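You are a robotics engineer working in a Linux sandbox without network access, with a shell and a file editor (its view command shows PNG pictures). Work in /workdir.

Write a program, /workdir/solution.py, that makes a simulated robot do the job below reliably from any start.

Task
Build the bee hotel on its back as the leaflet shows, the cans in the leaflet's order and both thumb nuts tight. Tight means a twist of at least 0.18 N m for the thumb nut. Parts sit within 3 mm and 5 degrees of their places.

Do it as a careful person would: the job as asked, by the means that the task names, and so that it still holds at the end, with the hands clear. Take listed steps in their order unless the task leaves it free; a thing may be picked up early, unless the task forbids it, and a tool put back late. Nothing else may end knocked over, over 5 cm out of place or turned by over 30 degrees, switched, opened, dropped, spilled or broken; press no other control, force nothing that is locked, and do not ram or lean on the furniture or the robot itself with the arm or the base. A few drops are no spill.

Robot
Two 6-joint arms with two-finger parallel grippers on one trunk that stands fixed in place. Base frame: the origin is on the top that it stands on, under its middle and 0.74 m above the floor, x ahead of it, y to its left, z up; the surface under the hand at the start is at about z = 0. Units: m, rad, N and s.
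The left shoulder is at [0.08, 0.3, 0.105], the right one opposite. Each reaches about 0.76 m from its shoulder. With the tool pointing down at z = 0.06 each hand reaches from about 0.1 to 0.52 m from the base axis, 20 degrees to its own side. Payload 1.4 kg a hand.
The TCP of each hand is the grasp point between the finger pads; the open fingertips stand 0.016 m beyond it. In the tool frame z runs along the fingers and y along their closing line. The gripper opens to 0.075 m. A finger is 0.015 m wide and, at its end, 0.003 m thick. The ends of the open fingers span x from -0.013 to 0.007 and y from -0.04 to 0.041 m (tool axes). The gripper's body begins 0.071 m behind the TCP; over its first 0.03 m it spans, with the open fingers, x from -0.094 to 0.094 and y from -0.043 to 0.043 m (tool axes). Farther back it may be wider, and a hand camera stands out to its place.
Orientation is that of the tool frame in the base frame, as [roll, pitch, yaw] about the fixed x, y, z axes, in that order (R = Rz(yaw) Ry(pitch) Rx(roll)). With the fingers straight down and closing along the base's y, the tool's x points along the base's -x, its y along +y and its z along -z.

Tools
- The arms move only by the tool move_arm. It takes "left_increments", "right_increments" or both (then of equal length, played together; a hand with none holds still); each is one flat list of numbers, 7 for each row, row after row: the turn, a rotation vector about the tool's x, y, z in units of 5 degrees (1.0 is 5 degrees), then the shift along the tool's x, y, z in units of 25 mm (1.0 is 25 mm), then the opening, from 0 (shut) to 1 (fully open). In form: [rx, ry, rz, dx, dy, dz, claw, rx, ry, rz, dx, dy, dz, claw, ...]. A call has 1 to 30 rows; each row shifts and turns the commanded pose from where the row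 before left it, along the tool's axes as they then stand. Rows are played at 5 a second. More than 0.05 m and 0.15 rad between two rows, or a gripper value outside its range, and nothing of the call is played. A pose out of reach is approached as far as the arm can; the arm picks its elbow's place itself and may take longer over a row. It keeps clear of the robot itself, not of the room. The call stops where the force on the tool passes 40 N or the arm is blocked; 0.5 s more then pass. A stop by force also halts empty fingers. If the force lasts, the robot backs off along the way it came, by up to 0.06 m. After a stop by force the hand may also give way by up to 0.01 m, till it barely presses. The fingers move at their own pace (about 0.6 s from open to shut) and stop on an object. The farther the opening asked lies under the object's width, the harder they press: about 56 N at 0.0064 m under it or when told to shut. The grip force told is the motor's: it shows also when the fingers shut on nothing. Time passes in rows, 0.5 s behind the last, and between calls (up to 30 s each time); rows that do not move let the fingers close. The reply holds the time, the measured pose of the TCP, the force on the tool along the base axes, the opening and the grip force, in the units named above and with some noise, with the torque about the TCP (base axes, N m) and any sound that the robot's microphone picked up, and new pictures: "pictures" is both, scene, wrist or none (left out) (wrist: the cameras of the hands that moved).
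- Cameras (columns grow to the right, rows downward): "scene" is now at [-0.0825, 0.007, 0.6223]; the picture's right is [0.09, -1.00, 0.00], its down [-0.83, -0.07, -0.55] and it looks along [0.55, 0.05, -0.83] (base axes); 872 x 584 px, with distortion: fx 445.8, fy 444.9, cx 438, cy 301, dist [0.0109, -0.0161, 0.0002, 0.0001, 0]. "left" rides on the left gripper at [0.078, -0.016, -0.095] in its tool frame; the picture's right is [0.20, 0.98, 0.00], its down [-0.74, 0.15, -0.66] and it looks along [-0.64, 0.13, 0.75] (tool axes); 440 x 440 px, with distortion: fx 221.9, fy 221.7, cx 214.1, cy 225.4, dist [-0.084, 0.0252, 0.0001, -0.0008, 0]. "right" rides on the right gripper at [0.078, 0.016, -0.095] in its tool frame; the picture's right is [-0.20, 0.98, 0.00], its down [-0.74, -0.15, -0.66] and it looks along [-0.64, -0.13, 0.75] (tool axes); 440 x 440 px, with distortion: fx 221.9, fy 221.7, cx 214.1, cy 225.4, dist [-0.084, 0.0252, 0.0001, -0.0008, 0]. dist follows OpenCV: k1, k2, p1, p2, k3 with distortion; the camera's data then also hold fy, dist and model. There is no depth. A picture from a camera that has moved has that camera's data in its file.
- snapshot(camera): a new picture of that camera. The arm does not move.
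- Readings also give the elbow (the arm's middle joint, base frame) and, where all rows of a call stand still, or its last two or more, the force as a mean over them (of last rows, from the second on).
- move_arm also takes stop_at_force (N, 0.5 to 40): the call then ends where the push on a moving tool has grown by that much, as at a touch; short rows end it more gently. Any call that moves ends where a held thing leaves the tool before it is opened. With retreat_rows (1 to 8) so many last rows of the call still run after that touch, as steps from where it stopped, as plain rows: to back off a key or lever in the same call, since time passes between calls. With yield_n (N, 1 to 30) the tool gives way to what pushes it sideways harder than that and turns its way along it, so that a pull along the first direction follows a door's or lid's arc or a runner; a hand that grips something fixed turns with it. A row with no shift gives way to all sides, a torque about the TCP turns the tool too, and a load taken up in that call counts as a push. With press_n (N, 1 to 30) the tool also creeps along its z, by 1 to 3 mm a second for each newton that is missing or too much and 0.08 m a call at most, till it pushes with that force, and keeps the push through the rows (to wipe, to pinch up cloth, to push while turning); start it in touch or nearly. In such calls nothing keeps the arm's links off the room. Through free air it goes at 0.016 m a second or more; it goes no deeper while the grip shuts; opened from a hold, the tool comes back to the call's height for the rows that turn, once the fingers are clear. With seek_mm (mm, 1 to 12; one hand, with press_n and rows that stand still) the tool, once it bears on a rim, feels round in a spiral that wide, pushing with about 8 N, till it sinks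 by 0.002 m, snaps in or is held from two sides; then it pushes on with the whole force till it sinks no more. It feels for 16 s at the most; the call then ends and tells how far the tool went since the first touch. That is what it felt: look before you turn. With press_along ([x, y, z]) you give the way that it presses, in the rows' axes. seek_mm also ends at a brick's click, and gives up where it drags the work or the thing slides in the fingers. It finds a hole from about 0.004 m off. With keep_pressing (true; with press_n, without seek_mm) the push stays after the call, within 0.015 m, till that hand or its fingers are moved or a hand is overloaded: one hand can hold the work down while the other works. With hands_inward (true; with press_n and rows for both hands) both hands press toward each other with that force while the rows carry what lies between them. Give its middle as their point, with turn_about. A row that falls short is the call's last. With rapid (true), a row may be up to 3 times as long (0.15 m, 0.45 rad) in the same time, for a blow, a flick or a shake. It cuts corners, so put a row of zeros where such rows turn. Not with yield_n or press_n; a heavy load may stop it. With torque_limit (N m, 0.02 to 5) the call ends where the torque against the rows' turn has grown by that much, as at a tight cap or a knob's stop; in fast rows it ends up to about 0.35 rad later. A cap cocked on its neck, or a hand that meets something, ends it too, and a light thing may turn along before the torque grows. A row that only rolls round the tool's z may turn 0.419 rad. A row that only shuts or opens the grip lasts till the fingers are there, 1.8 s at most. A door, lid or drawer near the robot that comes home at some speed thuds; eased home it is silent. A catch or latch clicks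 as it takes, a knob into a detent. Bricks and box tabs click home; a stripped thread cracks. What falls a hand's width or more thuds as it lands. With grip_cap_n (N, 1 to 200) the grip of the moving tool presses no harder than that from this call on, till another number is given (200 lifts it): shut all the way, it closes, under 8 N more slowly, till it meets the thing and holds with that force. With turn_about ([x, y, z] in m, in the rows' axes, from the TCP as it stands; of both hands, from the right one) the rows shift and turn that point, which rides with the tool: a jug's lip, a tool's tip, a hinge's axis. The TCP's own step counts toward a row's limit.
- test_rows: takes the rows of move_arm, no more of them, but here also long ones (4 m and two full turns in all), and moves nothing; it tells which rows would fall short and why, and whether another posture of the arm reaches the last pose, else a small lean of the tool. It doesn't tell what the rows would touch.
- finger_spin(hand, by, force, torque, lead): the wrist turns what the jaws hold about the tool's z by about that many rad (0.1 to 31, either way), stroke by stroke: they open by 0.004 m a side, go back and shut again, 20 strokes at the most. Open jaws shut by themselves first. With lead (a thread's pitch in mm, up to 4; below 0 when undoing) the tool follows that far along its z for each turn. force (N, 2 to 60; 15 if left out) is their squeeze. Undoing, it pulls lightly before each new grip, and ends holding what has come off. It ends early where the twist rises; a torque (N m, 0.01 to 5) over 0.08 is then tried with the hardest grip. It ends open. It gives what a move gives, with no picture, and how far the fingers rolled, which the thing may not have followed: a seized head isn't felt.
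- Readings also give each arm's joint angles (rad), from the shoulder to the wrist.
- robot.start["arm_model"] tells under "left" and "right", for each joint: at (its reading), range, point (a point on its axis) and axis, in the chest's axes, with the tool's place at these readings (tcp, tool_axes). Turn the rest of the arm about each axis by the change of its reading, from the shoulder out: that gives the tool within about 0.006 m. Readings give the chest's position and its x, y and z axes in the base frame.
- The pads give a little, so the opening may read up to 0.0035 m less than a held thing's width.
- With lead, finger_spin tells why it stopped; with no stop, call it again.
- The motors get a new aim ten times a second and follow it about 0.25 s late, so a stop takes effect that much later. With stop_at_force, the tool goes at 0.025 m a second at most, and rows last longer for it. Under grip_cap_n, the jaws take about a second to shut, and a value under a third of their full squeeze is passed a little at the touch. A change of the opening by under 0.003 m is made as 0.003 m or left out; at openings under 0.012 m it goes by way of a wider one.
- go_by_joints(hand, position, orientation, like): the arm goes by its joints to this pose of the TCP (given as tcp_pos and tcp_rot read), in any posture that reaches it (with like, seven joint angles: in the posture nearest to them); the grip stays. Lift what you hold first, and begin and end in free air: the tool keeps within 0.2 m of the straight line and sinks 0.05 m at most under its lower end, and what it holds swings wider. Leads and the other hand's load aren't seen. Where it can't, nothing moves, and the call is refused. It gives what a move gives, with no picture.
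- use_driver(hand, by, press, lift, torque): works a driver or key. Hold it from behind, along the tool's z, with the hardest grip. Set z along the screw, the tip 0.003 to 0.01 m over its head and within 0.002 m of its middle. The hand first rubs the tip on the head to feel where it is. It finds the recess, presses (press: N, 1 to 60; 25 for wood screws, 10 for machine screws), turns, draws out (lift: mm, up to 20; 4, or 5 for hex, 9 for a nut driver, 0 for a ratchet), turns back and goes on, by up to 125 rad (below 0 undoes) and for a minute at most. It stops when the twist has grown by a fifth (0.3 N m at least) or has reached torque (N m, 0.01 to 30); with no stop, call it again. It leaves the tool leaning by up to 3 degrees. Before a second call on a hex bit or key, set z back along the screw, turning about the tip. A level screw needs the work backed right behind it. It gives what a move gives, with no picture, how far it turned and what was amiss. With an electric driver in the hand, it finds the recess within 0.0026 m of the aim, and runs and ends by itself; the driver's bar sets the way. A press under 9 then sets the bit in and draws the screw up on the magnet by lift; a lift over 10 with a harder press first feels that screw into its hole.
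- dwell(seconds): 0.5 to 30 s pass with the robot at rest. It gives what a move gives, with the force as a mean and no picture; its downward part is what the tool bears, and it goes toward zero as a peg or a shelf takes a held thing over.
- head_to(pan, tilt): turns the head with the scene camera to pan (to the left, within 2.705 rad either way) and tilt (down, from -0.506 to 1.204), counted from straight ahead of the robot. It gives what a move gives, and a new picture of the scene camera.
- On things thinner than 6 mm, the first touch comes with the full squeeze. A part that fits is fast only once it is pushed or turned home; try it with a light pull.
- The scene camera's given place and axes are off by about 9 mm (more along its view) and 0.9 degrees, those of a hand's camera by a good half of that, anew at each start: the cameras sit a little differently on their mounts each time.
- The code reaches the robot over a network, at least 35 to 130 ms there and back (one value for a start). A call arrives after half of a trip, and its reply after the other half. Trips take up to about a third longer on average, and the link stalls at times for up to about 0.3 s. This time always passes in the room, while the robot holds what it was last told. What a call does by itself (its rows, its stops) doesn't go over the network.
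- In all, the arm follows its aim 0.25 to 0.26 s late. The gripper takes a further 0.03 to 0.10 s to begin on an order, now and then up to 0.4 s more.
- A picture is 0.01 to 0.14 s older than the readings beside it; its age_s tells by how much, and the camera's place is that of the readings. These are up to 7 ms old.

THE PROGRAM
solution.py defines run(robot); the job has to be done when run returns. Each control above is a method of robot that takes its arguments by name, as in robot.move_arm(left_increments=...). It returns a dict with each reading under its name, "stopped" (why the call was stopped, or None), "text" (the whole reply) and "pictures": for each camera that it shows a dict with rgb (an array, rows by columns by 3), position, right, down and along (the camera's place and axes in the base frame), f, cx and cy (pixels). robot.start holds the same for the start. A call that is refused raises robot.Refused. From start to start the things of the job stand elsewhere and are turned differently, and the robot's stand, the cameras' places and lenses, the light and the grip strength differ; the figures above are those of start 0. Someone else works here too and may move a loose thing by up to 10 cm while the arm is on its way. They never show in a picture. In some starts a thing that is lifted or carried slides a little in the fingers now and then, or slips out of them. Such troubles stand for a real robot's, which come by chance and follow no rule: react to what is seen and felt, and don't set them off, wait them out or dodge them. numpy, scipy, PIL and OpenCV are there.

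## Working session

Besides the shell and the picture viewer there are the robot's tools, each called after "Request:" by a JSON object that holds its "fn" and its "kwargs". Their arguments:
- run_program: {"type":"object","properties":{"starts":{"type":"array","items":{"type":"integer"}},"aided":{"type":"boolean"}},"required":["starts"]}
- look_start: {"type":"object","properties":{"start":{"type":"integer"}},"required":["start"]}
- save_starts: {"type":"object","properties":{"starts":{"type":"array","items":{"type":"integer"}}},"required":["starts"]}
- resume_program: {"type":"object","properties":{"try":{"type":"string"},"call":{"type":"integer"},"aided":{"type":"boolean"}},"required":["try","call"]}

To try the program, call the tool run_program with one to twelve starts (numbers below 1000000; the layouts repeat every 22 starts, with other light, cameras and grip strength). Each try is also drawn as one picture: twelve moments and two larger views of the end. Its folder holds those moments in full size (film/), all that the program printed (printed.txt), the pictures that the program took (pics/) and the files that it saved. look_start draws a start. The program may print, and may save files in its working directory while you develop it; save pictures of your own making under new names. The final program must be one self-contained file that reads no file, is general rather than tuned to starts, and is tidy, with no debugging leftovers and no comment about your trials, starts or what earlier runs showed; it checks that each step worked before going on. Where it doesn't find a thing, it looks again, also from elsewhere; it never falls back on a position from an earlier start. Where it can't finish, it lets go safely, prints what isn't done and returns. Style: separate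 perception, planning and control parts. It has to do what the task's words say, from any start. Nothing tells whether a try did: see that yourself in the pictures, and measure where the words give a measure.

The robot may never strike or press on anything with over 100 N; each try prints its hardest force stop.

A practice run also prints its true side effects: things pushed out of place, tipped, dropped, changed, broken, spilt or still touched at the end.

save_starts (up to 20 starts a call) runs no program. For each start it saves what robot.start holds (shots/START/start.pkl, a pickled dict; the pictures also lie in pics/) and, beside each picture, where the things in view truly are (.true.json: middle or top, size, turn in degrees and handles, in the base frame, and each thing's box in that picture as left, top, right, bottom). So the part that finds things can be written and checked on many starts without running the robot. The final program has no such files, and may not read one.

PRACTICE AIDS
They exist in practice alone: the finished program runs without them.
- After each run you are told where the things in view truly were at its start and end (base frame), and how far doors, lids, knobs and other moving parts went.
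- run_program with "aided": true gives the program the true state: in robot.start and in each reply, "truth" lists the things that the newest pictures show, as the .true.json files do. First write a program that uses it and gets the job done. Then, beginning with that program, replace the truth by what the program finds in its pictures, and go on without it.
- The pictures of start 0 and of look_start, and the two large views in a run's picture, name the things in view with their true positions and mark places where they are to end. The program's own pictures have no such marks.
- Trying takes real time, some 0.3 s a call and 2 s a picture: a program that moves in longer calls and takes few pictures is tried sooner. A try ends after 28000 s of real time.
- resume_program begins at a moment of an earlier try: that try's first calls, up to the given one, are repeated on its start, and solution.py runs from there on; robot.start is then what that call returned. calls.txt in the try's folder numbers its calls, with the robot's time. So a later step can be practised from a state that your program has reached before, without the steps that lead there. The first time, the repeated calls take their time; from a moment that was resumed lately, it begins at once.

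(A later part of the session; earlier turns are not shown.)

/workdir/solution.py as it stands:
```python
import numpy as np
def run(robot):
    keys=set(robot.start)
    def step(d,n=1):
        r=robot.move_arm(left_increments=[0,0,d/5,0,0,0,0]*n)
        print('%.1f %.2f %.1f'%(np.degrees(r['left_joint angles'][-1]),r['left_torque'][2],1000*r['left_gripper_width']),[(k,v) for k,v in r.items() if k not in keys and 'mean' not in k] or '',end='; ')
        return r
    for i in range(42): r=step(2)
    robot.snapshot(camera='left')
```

```bash
cd /workdir; ls; wc -l src/*; cat build.py; cat devrun.py; cat lg.py
```

```text
__pycache__
an1.py
an10.py
an11.py
an12.py
an13.py
an14.py
an15.py
an16.py
an17.py
an18.py
an19.py
an2.py
an20.py
an21.py
an22.py
an23.py
an24.py
an25.py
an26.py
an27.py
an28.py
an29.py
an3.py
an30.py
an31.py
an4.py
an5.py
an6.py
an7.py
an8.py
an9.py
ba.py
build.py
crop.py
dev.py
devrun.py
ed.py
kin.py
lg.py
models_dev.py
mont.py
mv.py
off.py
offplan.py
ortho.py
pics
plot.py
replay.py
runs
shots
solution.py
src
start0
t1.py
t2.py
tmp
zoom.py
   140 src/a_geometry.py
   113 src/b_shape.py
   239 src/b_things.py
    78 src/c_linkage.py
   225 src/d_view.py
    79 src/e_search.py
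   172 src/f_world.py
   308 src/g_scene.py
   345 src/h_plan.py
   139 src/i_control.py
   353 src/j_skills.py
   168 src/k_job.py
  2359 total
"python3 build.py final|dev : writes solution.py"
import sys,glob,re
src=''.join(open(f).read() for f in sorted(glob.glob('/workdir/src/*.py')))
if sys.argv[1]=='final':
    out=''.join(l for l in src.splitlines(True) if not l.rstrip().endswith('#dev'))
    assert 'note(' not in out
else:
    out='''import sys; sys.path.insert(0,'/workdir')
import devrun, traceback
def run(robot):
    m=devrun.load()
    try: m.run(robot)
    except Exception: print(traceback.format_exc(-3,False)[-700:])
    devrun.finish()
'''
open('/workdir/solution.py','w').write(out); print(len(out.splitlines()),'lines')
"""Development harness: runs src/ with logging."""
import glob,os,sys,time,pickle,traceback
import numpy as np, cv2
cv2.setNumThreads(1)
np.set_printoptions(precision=2,suppress=True,linewidth=220)
G={}
class Log:
    def __init__(s): s.f=None; s.calls=0; s.clock=0; s.t0=time.time(); s.view=None; s.im=None; s.n=0; s.world=None; s.tag=''; s.record=[]
    def w(s,*a):
        if s.f is None: s.f=open('log.txt','a')
        print('%4d %6.1f'%(s.calls,s.clock),*a,file=s.f,flush=True)
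    def canvas(s,view):
        if view is not s.view:
            s.flush(); s.view=view; s.n+=1; s.name='ov/%03d_%s.jpg'%(s.calls,view.camera); s.s=2 if view.camera!='scene' else 1.5
            s.im=cv2.resize((255*(view.rgb[:,:,::-1]/255.)**.75).astype(np.uint8),None,fx=s.s,fy=s.s,interpolation=cv2.INTER_CUBIC)
            if os.path.exists(s.name): s.im=cv2.imread(s.name)
        return s.im
    def flush(s):
        if s.im is not None: os.makedirs('ov',exist_ok=True); cv2.imwrite(s.name,s.im,[1,88]); s.im=None; s.view=None
    def dots(s,view,shape,pose,col,bl=()):
        im=s.canvas(view); o=G['Outline'](view,shape,pose,list(bl))
        for p in view.project(G['apply'](pose,o.points)): cv2.circle(im,tuple(np.round(((p+.5)*s.s-.5)*16).astype(int).tolist()),12,col,-1,cv2.LINE_AA,4)
L=Log()
def tw(t): return '[%s | %s]'%(' '.join('%.2f'%x for x in np.degrees(t[:3])),' '.join('%.1f'%x for x in t[3:]))
def ps(P): return '(%.1f %.1f %.1f y%.1f l%.1f)'%(*P[:3,3],np.degrees(G['yaw_of'](P)),np.degrees(G['lean_of'](P)))
def note(what,*a):
    if isinstance(what,G['Thing']):
        view,fit,exp=a[:3]
        if fit is None: return L.w('   see',what.kind.name,None,*a[3:])
        L.w('   see',view.camera,what.kind.name,'%.2f s%.0f n%d'%(fit.score,fit.surprise,fit.count),tw(G['twist_between'](exp,fit.pose)),*a[3:])
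        L.dots(view,what.kind.shape,fit.pose,(0,255,0) if fit.score>=.85*what.kind.least[1] else (0,0,255),L.world.blockers(view.camera,[what]))
    elif what=='fingers':
        view,fit=a; L.w('   fingers',view.camera,fit and '%.2f s%.0f'%(fit.score,fit.surprise))
        if fit: L.dots(view,G['finger_shape'](view.camera,L.world.tools[view.camera].opening),fit.pose,(255,255,0))
    elif what=='sightings':
        if a[2]: L.w('   sightings',a[0].camera,a[1].name,' '.join('%.2f/%.2f@%d,%d'%(x.colour,x.fit.score,*x.pose[:2,3]) for x in sorted(a[2],key=lambda x:-x.merit)[:3]))
    elif what=='adopt':
        L.w('  adopt',a[1].kind.name,ps(a[1].pose()),'merit %.2f'%a[2].merit); L.dots(a[0],a[1].kind.shape,a[2].fit.pose,(255,0,255))
    elif what=='call':
        name,args,r=a; L.calls+=1; L.clock=r.get('clock',L.clock); L.flush()
        L.record.append((name,args,{k:v for k,v in r.items() if k not in('pictures','text')}))
        if name not in('snapshot',):
            h=args.get('hand') or ('left' if 'left_increments' in args else 'right' if 'right_increments' in args else None)
            short={k:(len(v)//7 if 'increments' in k else v) for k,v in args.items()}
            odd={k:v for k,v in r.items() if not any(x in k for x in('tcp_','contact_force','_torque','gripper_','joint angles','elbow','mean force','chest','head pan','joints allow','pictures','text','clock','truth')) and v is not None}
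            if odd or name not in('move_arm','go_by_joints') or (len(short)>1 and name=='move_arm'): L.w('  call',name,short,odd,*([r[h+'_contact_force'],r[h+'_torque'],r[h+'_gripper_width']] if h and h+'_torque' in r else []))
        L.last=r
    elif what=='follow':
        arm=a[0]; L.w('     mv',arm.hand[0],'d',np.degrees(a[1]),'err',np.degrees(a[2]),'bias',np.degrees(arm.bias),'F',L.last.get(arm.hand+'_contact_force'))
    elif what=='settle': L.w('    settle %.2f %.2f'%a[1:])
    elif what=='order': L.w('  order',a[1])
    elif what=='world': L.world=a[0]
    elif what=='checkpoint': checkpoint(*a)
    else: L.w(what,*[ps(x) if isinstance(x,np.ndarray) and x.shape==(4,4) else ('%.2f'%x if isinstance(x,float) else np.array(x) if isinstance(x,tuple) else x) for x in a])
def kinds(m): return {k.name:k for k in [*m.ON_THE_TABLE,m.DIVIDER,m.CANE]}
def save(obj,name,robot=None):
    m=sys.modules['devsrc']
    class P(pickle.Pickler):
        def persistent_id(s,o):
            if isinstance(o,m.Kind): return o.name
            if robot is not None and o is robot: return 'robot'
            if isinstance(o,m.View): return 'view'
    P(open(name,'wb')).dump(obj)
def restore(name,robot=None):
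    m=sys.modules['devsrc']; K=kinds(m)
    class U(pickle.Unpickler):
        def persistent_load(s,i): return robot if i=='robot' else K.get(i)
    return U(open(name,'rb')).load()
def checkpoint(job):
    os.makedirs('cp',exist_ok=True); save(job,'cp/%d.pkl'%L.calls,job.link.robot); L.w('checkpoint')
def resume(robot,run,call):
    job=restore('/workdir/runs/%s/cp/%d.pkl'%(run,call),robot); L.world=job.world; L.calls=call; return job
def load(path=None):
    G['note']=note; G['__name__']='devsrc'
    import types; m=types.ModuleType('devsrc'); sys.modules['devsrc']=m
    src=''.join(open(f).read() for f in sorted(glob.glob('/workdir/src/*.py')))
    if path: src=open(path).read()
    open('all.py','w').write(src); m.note=note
    exec(compile(src,os.path.abspath('all.py'),'exec'),m.__dict__); G.update(m.__dict__); return m
def finish():
    L.flush(); pickle.dump(L.record,open('record.pkl','wb')); print('calls',L.calls,'clock',L.clock,'real %.0f'%(time.time()-L.t0),'cpu %.0f'%time.process_time())
"python3 lg.py run [from to] [-v]: compact log"
import sys,re
run=sys.argv[1]; a=[x for x in sys.argv[2:] if not x.startswith('-')]; lo,hi=(int(a[0]),int(a[1])) if a else (0,1e9); pat=a[2] if len(a)>2 else None
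out=[]
for l in open(f'/workdir/runs/{run}/log.txt'):
    try: n=int(l.split()[0])
    except: continue
    if not lo<=n<=hi: continue
    t=l[12:].strip()
    if '-s' in sys.argv:
        if re.match('plan |SETBACK|blocked|down|placed|survey|refused|call|nut',t):
            t=re.sub(r'\s+',' ',t).replace('[ ','[')
            if t.startswith('plan') : out.append('\n%d '%n+t[5:])
            elif t.startswith(('blocked','down')): out.append(t[0].upper()+'/'.join('%.1f'%float(x) for x in t.split()[1:]))
            elif t.startswith('placed'): out.append(re.sub(r'(\.\d)\d',r'\1',t[7:].replace('True','T').replace('False','F').replace('None','N').replace(', ','')))
            elif t.startswith('call head') : pass
            else: out.append(t[:200])
    elif '-v' in sys.argv or not re.match('see |mv |sightings|fingers|checkpoint|route',t) or (pat and re.search(pat,t)): out.append('\n%d %s'%(n,re.sub(r'\s+',' ',t)[:170]))
print(' '.join(out))
```

```bash
cd /workdir; cat src/j_skills.py
```

```text
# ======================================================================================
# Control: looking, picking, placing and screwing
# ======================================================================================

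class Hands:
    """The skills from which the job is put together."""

    def __init__(self, robot):
        self.world = World(robot.start)
        note("world", self.world)  #dev
        self.link = Link(robot, self.world)
        self.planner = Planner(self.world)
        self.arms = {hand: Arm(self.link, hand, robot.start) for hand in HANDS}
        self.dice = np.random.default_rng(0)

    def holder(self):
        return next((hand for hand in HANDS if self.world.tools[hand].held), None)

    def check(self, hand, reply):
        """Raises a setback if the held part has gone, or the hand has met something."""
        tool = self.world.tools[hand]
        if tool.held and tool.opening < 0.7 * tool.held.kind.width - 1:
            raise Setback(f"the {self.world.lose(hand).name} has slipped out")
        if reply["stopped"]:
            raise Setback(f"the {hand} hand was stopped: {reply['stopped']}")

    def go(self, hand, goal):
        self.check(hand, self.arms[hand].travel(self.planner.route(Room(self.world), hand, goal)))

    def park(self, hand):
        goal = self.planner.parked(hand)
        if np.abs(goal - self.world.tools[hand].joints()).max() > 0.1:
            self.go(hand, goal)

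    def rise(self, hand, height):
        """Lifts the hand straight up, leaning it only where the arm is too short."""
        arm, pivot = self.arms[hand], self.planner.lowest_point(hand)
        start = arm.tool.pose()
        steps = np.linspace(0, height, 2 + int(height / 10))[1:]
        path = [self.planner.reachable(hand, shifted(start, step * UP), pivot) for step in steps]
        arm.touching = False
        return arm.follow([joints for joints in path if joints is not None] or [arm.tool.joints()])

    def approach(self, hand, pose, opening=None):
        self.park(other_hand(hand))
        goal = self.planner.reachable(hand, pose, self.planner.lowest_point(hand))
        if goal is None:
            raise Setback(f"the {hand} hand cannot get there")
        if opening is not None and abs(opening - self.arms[hand].opening) > 1:
            self.arms[hand].set_fingers(opening)
        self.go(hand, goal)

    def visit(self, hand, point, roll=0.0):
        """Brings a hand's camera over a place; gives whether that hand can get there."""
        goal = self.planner.viewpoint(Room(self.world), hand, np.asarray(point, float), roll)
        if goal is not None:
            self.park(other_hand(hand))
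            self.go(hand, goal)
        return goal is not None

    def look(self, hand, things=(), leeways=(1, 3)):
        """Takes a picture with a hand. Gives, for each of the things, whether it is where it is believed."""
        view = self.link.picture(hand)
        things = list(dict.fromkeys(things))
        self.world.see_all(view, things)
        return [self.world.see(view, thing, leeways) for thing in things]

    def glance(self):
        """Checks the table with the head camera, and finds what has been moved."""
        view = self.link.picture("scene")
        for thing in self.world.see_all(view):
            if thing.kind is not LEAFLET:
                self.world.find_again(view, thing, 130)

    def look_for(self, hand, thing):
        """Searches round the place where a thing has been, with the hand's camera and then with the head's."""
        if not any(self.world.find_again(self.link.picture(camera), thing, 130) for camera in (hand, "scene")):
            self.park(hand)
            self.world.find_again(self.link.picture("scene"), thing, 200)
        raise Setback(f"the {thing.kind.name} has moved")

    def straddle(self, hand, part, grip):
        """Brings the open fingers down on both sides of a part."""
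        arm, kind = self.arms[hand], part.kind
        tips, opening = pads_on(kind), approach_opening(kind)

        def above(height):
            return shifted(part.pose() @ grip, height * UP)

        def look():
            seen = self.look(hand, [part.root(), part])
            note("pick", kind.name, hand, seen, part.pose(), "pitch", (math.pi - lean_of(grip)) / DEG)  #dev
            if not any(seen):
                self.look_for(hand, part.root())

        self.approach(hand, above(kind.depth + 25), opening)
        look()
        if self.planner.costs(Room(self.world), hand, above(2.5)[None], opening - 2, 8)[0] == np.inf:
            raise Setback(f"there is no room round the {kind.name}")
        arm.settle(above(kind.depth + 6), tips, 0.15 * (opening - kind.width))
        look()
        self.check(hand, arm.line(above(4)))
        arm.settle(above(0), tips, 1.2, 3)
        if arm.miss(above(0), tips)[1] > 0.35 * kind.depth:
            raise Setback(f"the fingers do not get down beside the {kind.name}")

    def pinch(self, hand, kind, force=FULL_GRIP):
        arm = self.arms[hand]
        arm.set_fingers(0, grip_cap_n=force)
        note("width", arm.tool.opening)  #dev
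        if not -4 < arm.tool.opening - kind.width < 2:
            arm.set_fingers(approach_opening(kind))
            raise Setback(f"the fingers have missed the {kind.name}")

    def pick(self, hand, part, grip):
        self.straddle(hand, part, grip)
        self.pinch(hand, part.kind)
        sunk = part.sunk()
        self.world.grasp(hand, part)
        self.check(hand, self.rise(hand, sunk + 14))
        seen = self.look(hand, [part])
        note("held", seen, inverse(part.local))  #dev


class Placing:
    """Brings the part that a hand holds into a seat."""

    def __init__(self, hands, hand, seat):
        self.hands, self.world, self.hand, self.seat = hands, hands.world, hand, seat
        self.arm = hands.arms[hand]
        self.part, room = self.arm.tool.held, Room(self.world)
        self.kind = self.part.kind
        self.twist = hands.planner.turn_at(room, hand, seat)[0]
        self.clear = max(room.headroom(self.kind, seat.pose(), 6), seat.depth)
        self.anchors = [seat.owner.root(), seat.owner] if seat.owner else []
        self.offset = np.eye(4)

    def above(self, height, yaw=0.0):
        """The tool's pose that holds the part so high over its seat."""
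        return self.seat.pose() @ self.offset @ level_pose(0, 0, height, yaw) @ self.twist @ inverse(self.part.local)

    def heights(self):
        """Of the corners of the part's foot, over its seat."""
        return apply(inverse(self.seat.pose()) @ self.part.pose(), self.kind.foot)[:, 2]

    def aim(self, height, tolerance, tries=3):
        return self.arm.settle(self.above(height), apply(self.part.local, self.kind.foot), tolerance, tries)

    def step_to(self, height, yaw=0.0):
        self.hands.check(self.hand, self.arm.nudge(self.above(height, yaw), free=False))

    def look(self):
        self.world.belief.loosen(self.part.span, 0.004 * self.part.leeway())
        *seen, _ = self.hands.look(self.hand, [*self.anchors, self.part])
        if False in seen and True not in seen:
            self.hands.rise(self.hand, max(5, self.clear + 15 - self.heights().min()))
            self.hands.look_for(self.hand, self.anchors[0])

    def arrive(self):
        note("place", self.kind.name, self.seat.pose(), "clear", self.clear)  #dev
        self.hands.approach(self.hand, self.above(self.clear + 16))
        self.look()
        if self.hands.planner.turn_at(Room(self.world), self.hand, self.seat)[1] == np.inf:
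            raise Setback(f"the {self.kind.name} does not go in with this grip")
        self.aim(self.clear + 10, 1.5, 4)
        if self.clear > self.seat.depth + 4 and not self.arm.touching:
            self.look()
            self.hands.check(self.hand, self.arm.line(self.above(self.seat.depth + 10)))

    def line_up(self):
        """Holds the part just over the rim."""
        for _ in range(2):
            self.look()
            if self.aim(self.seat.depth + 3.5, 0.3 + 0.35 * self.kind.lead_in):
                break

    def lower(self):
        """Goes down in steps for as long as the part slides in; gives whether it has got home."""
        rim = aim = self.seat.depth
        for step in (4.5, 5.5, 10, 11, 11, 11, 5, 5):
            height = self.heights().max()
            inside = height < rim - 4
            if not rim or height < 3.5 or height - aim > (10 if inside else 6.5) or (self.arm.touching and not inside):
                break
            aim = max(aim - step, min(0, aim - 3))
            self.step_to(aim)
            if self.kind.period and step < 5:
                self.look()
            note("  enter", self.arm.miss(self.above(0), apply(self.part.local, self.kind.foot))[0], self.heights().max() - aim)  #dev
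        return self.heights().max() < 6

    def back_out(self):
        """Lifts the part off whatever stopped it, and learns from the height at which that was."""
        heights, rim = self.heights(), self.seat.depth
        note("  blocked", heights.min() - rim, heights.max() - rim)  #dev
        if self.seat.owner and self.arm.touching and 1 < heights.min() - rim < 9:
            self.world.touch(self.part, self.seat.owner, self.kind.foot[heights.argmin()], self.seat.local[2, 3] + rim)
        self.hands.check(self.hand, self.hands.rise(self.hand, max(4, rim + 8 - self.heights().min())))

    def insert(self):
        for attempt in range(10):
            scatter = self.hands.dice.normal(size=3) * self.kind.lead_in * min(0.2 * attempt, 0.8)
            self.offset = level_pose(*scatter[:2], 0, scatter[2] / 100)
            self.line_up()
            if self.lower():
                return
            self.back_out()
        raise Setback(f"the {self.kind.name} does not go in")

    def set_down(self):
        """Goes on down till the seat bears the part."""
        for push in (2, 4.5, 7):
            if not self.arm.touching:
                self.step_to(-push)
        note("  down", self.heights().min(), self.heights().max())  #dev

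    def let_go(self):
        self.arm.nudge(shifted(self.arm.tool.pose(), 0.3 * UP), free=False)
        self.arm.set_fingers(release_opening(self.kind))
        self.world.release(self.hand, self.seat.owner)
        if not self.seat.owner:
            self.world.settle(self.part)
        self.hands.check(self.hand, self.hands.rise(self.hand, self.kind.depth + 18))

    def sits_right(self):
        seen = self.hands.look(self.hand, [*self.anchors, self.part])
        note("placed", seen, twist_between(self.seat.pose() @ self.twist, self.part.pose()) / np.r_[DEG, DEG, DEG, 1, 1, 1])  #dev
        offsets = apply(self.part.pose(), self.kind.foot) - apply(self.seat.pose() @ self.twist, self.kind.foot)
        return seen[-1] is not False and np.abs(offsets).max() < (3.0 if self.kind.period else 5.0)

    def verify(self):
        """Looks at the part in its seat; if that leaves a doubt, again from two other sides."""
        for roll in (None, 0.9, -0.9):
            if roll:
                self.world.belief.loosen(self.part.span, self.part.leeway())
                self.hands.visit(self.hand, self.part.top(), roll)
            if self.sits_right() or not self.seat.owner:
                break
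        else:
            raise Setback(f"the {self.kind.name} does not sit right")
        if self.seat.owner:
            self.world.settle(self.part, self.seat.local @ self.twist)
            self.seat.part, self.part.fitted = self.part, True

    def run(self):
        self.arrive()
        self.insert()
        self.set_down()
        self.let_go()
        self.verify()


class Threading(Placing):
    """Sets a nut on its stud and turns it till the thread has caught."""

    def lower(self):
        for aim in (0, -2.5, -4.5):
            if not self.arm.touching:
                self.step_to(aim)
        height, twist = self.heights().max(), self.kind.twist
        note("  nut on", height, self.arm.miss(self.above(0), apply(self.part.local, self.kind.foot))[0])  #dev
        if not -3 < height < THREAD_MOUTH + 1.5:
            return False
        turning = np.array([self.above(height - 3, -twist * share) for share in np.linspace(0.2, 1, 5)])
        self.hands.check(self.hand, self.arm.follow(self.arm.tool.joints_for(turning)[0]))
        height = self.heights().max()
        self.step_to(height + 6.5, -twist)
        note("  nut pull", height, self.heights().max() - height)  #dev
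        if self.heights().max() > height + 2.5:
            return False
        self.twist = level_pose(0, 0, 0, -twist) @ self.twist
        return True

    def set_down(self):
        self.step_to(self.heights().max() - 1)


class Screwing:
    """Runs a nut that has caught its thread down the stud, stroke by stroke, and tightens it."""

    LIGHT_GRIP = 11         # N; the fingers slip before they can overtighten
    AIMED_TORQUE = 0.45     # N m as read, well beyond what the wrist's friction and the reading's scatter add
    LEAST_TORQUE = 0.33     # N m as read, enough where the hardest grip slips

    def __init__(self, hands, seat):
        self.hands, self.world, self.seat, self.nut = hands, hands.world, seat, seat.part
        self.hand, self.grip, self.first, self.last = hands.planner.sweep(self.nut)
        self.arm, self.heading = hands.arms[self.hand], self.first
        note("nut sweep", self.hand, (math.pi - lean_of(self.grip)) / DEG, (self.first - self.last) / DEG)  #dev

    def pose(self, heading):
        return level_pose(*self.nut.pose()[:3, 3], heading) @ self.grip

    def height(self):
        """Of the nut over the roof."""
        return self.nut.local[2, 3] - WALL - ROOF_THICKNESS

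    def swing(self, heading):
        """Turns the hand about the stud; gives the twist that the wrist feels then."""
        headings = np.linspace(self.heading, heading, 2 + int(abs(heading - self.heading) / 0.13))[1:]
        reply = self.arm.follow(self.arm.tool.joints_for(np.array([self.pose(each) for each in headings]))[0])
        self.hands.check(self.hand, reply)
        self.heading, fingers = heading, self.arm.tool.pose()[:3, 2]
        return np.dot(reply[f"{self.hand}_torque"], fingers) / fingers[2]

    def take_hold(self, force):
        """Goes back to where a stroke begins, and grips the nut there."""
        if self.heading != self.first:
            self.arm.set_fingers(approach_opening(NUT) - 2)
            self.swing(self.first)
            if not any(self.hands.look(self.hand, [self.nut.root(), self.nut], (1,))):
                raise Setback("the thumb nut is not where it was")
            self.arm.settle(self.pose(self.first), pads_on(NUT), 1.0, 2)
        self.hands.pinch(self.hand, NUT, force)

    def run_down(self):
        turns = (self.height() + 0.6) / THREAD_PITCH
        for _ in range(math.ceil(turns * 2 * math.pi / (self.first - self.last))):
            self.take_hold(self.LIGHT_GRIP)
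            torque = self.swing(self.last)
            sunk = THREAD_PITCH * (self.first - self.last) / (2 * math.pi)
            self.world.sink(self.nut, min(sunk, max(self.height(), 0)))
            note("  nut stroke", self.height(), torque)  #dev

    def tighten(self):
        """Turns on in small steps with the hardest grip; gives whether the twist has risen far enough."""
        torques = [0.0]
        for _ in range(math.ceil(3 * math.pi / (self.first - self.last))):
            self.take_hold(FULL_GRIP)
            while self.heading > self.last:
                torques.append(self.swing(max(self.last, self.heading - (2.5 if torques[-1] > 0.17 else 8) * DEG)))
                note("  nut torque", torques[-1])  #dev
                if torques[-1] > self.AIMED_TORQUE or sum(torque > self.LEAST_TORQUE for torque in torques) > 7:
                    return True
        return False

    def run(self):
        hands = self.hands
        try:
            hands.straddle(self.hand, self.nut, inverse(self.nut.pose()) @ self.pose(self.first))
            self.run_down()
            tight = self.tighten()
        finally:
            self.arm.set_fingers(approach_opening(NUT) - 2, grip_cap_n=FULL_GRIP)
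        hands.check(self.hand, hands.rise(self.hand, 30))
        self.world.belief.loosen(self.nut.span, spread(0.01, (0.01, 0.01, 1.5)))
        hands.look(self.hand, [self.nut.root(), self.nut])
        note("nut done", tight, self.height())  #dev
        if not tight or self.height() > 2.5:
            raise Setback("the thumb nut is not tight on the roof")
        self.seat.tight = True
```

```bash
cd /workdir; cat src/k_job.py
```

```text
# ======================================================================================
# The job
# ======================================================================================

class Job:
    def __init__(self, robot):
        self.hands = Hands(robot)
        self.world, self.link, self.planner = self.hands.world, self.hands.link, self.hands.planner
        self.first_views = self.world.take(robot.start)
        self.colours, self.steps, self.move = None, [], None

    def study(self, view, merit):
        """Refines the known things from a view, and adds the ones that it shows for the first time."""
        world = self.world
        if view.camera != "scene":
            world.see_fingers(view)
        world.see_all(view)
        world.discover(view, merit)
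        if world.one(LEAFLET) and not self.colours and view.camera == "scene":
            self.colours = world.can_order(view)

    def look_round(self):
        """Goes over the table with the hands' cameras for as long as something is missing."""
        for reach, headings in ((370, (0, 30, 60)), (250, (-40, 10, 55, 95))):
            for hand, side in zip(HANDS, (1, -1)):
                for heading in np.array(headings) * side * DEG:
                    point = self.world.tools[hand].linkage.base + (reach * math.cos(heading), reach * math.sin(heading), 40)
                    if self.world.missing() and self.hands.visit(hand, point):
                        self.study(self.link.picture(hand), 0.05)
                        self.study(self.link.picture("scene"), 0.0)

    def look_over(self):
        """Studies the table with the head camera, the arms out of its way."""
        for hand in HANDS:
            self.hands.park(hand)
        for pan, merit in ((0.45, 0.1), (-0.45, 0.1), (0.15, 0.0)):
            self.study(self.link.turn_head(pan, 1.0), merit)

    def survey(self):
        """Finds the things, reads the leaflet, and learns from the frame how the cameras and joints are off."""
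        world = self.world
        for hand in HANDS:
            world.see_fingers(self.first_views[hand])
        world.discover(self.first_views["scene"], 0.15)
        self.look_over()
        if not world.one(FRAME):
            self.look_round()
        for hand, roll in itertools.product(HANDS[::-1], (0.0, -0.9, 0.9)):
            if world.one(FRAME) and self.hands.visit(hand, apply(world.one(FRAME).pose(), (-20, 0, 40)), roll):
                self.study(self.link.picture(hand), 0.05)
        self.look_round()
        note("survey", self.colours, [kind.name for kind in world.missing()])  #dev

    def lay_out_steps(self):
        """The leaflet's steps: each kind of part with its seats."""
        frame, block = self.world.one(FRAME), self.world.one(BLOCK)
        if not (frame and block and self.colours):
            raise Stuck("the frame, the cane block or the leaflet's order of the cans is not to be seen")

        def in_frame(x, y, floor=FLOOR, rim=WALL):
            return Seat(frame, level_pose(x, y, floor), rim - floor)

        thread = WALL + ROOF_THICKNESS + THREAD
        self.steps = [
            (DIVIDER, [in_frame(x, 0) for x in SLOTS]),
            (BLOCK, [in_frame(*BLOCK_SPOT)]),
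            (CANE, [Seat(block, level_pose(*hole, BLOCK.height - BLOCK_HOLE_DEPTH), BLOCK_HOLE_DEPTH) for hole in BLOCK_HOLES]),
            *((CANS[colour], [in_frame(*spot)]) for colour, spot in zip(self.colours, CAN_SPOTS)),
            (CORK, [in_frame(*hole, POCKET, SHELF) for hole in CORK_HOLES]),
            (LOG, [in_frame(*LOG_HOLE, POCKET, SHELF)]),
            (ROOF, [in_frame(STUDS[0][0], 0, WALL, STUD_TOP)]),
            (NUT, [in_frame(*stud, thread, thread + THREAD_MOUTH) for stud in STUDS])]

    def loose(self, kind):
        return [part for part in self.world.all_of(kind) if not part.fitted]

    def fetch(self, kind, seats):
        """Picks up a part for one of the seats."""
        note("checkpoint", self)  #dev
        self.move = None
        self.hands.glance()
        if not self.loose(kind):
            self.look_over()
            self.look_round()
        if not self.loose(kind):
            raise Setback(f"no {kind.name} is to be found")
        self.move = move = self.planner.next_move(self.loose(kind), seats)
        note("plan", kind.name, move.hand, move.cost, "direct" if move.seat.owner else "relay")  #dev
        self.hands.pick(move.hand, move.part, move.grip)

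    def bring(self, kind, seats):
        """Takes a part to its seat, or to a stop on the table if it needs another grip for that."""
        if not self.hands.holder():
            self.fetch(kind, seats)
        move, seat = self.move, self.move.seat
        failures = sum(failed is move for failed in self.planner.failed)
        if failures > 1 or self.planner.turn_at(Room(self.world), move.hand, seat)[1] == np.inf:
            seat = self.planner.stop_for(move.hand, seat if seat.owner else seats[0])
        (Threading if kind.twist and seat.owner else Placing)(self.hands, move.hand, seat).run()

    def recover(self):
        """Gets the hands clear after a setback."""
        for hand in HANDS:
            if self.world.tools[hand].pose()[2, 3] < 125:
                self.hands.rise(hand, 35)

    def persist(self, attempt, is_done, patience):
        """Repeats an attempt till its work is done, and bears with so many setbacks."""
        for _ in range(4 * patience):
            if is_done():
                return
            try:
                attempt()
            except Setback as setback:
                note("SETBACK", str(setback))  #dev
                patience -= 1
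                if not patience:
                    raise Stuck(str(setback)) from None
                print(f"Trying again: {setback}.")
                self.planner.failed += [self.move] if self.move else []
                self.recover()
        raise Stuck("the work does not get on")

    def build(self):
        for kind, seats in self.steps:
            self.persist(lambda: self.bring(kind, [seat for seat in seats if not seat.part]),
                         lambda: all(seat.part for seat in seats), 7 + len(seats))
        self.move = None
        for seat in self.steps[-1][1]:
            note("checkpoint", self)  #dev
            self.persist(lambda: Screwing(self.hands, seat).run(), lambda: seat.tight, 5)

    def withdraw(self):
        """Puts down what a hand still holds, and parks both arms."""
        hand = self.hands.holder()
        for _ in range(3):
            try:
                self.recover()
                if self.hands.holder():
                    Placing(self.hands, hand, self.planner.stop_for(hand, self.move.seat)).run()
                for hand in HANDS:
                    self.hands.park(hand)
                return
            except (Setback, Stuck) as trouble:
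                print(f"While withdrawing: {trouble}.")

    def left_to_do(self):
        if not self.steps:
            return ["everything"]
        unplaced = [(kind, sum(not seat.part for seat in seats)) for kind, seats in self.steps]
        loose_nuts = sum(not seat.tight for seat in self.steps[-1][1])
        return ([f"{count} x {kind.name} to place" for kind, count in unplaced if count]
                + [f"{loose_nuts} x thumb nut to tighten"] * bool(loose_nuts))


def run(robot):
    job = Job(robot)
    try:
        job.survey()
        job.lay_out_steps()
        job.build()
    except (Stuck, Setback, robot.Refused) as trouble:
        print(f"Stopping: {trouble}.")
    job.withdraw()
    left = job.left_to_do()
    print(f"Not done: {', '.join(left)}." if left else "The bee hotel is built, and both thumb nuts are tight.")
```

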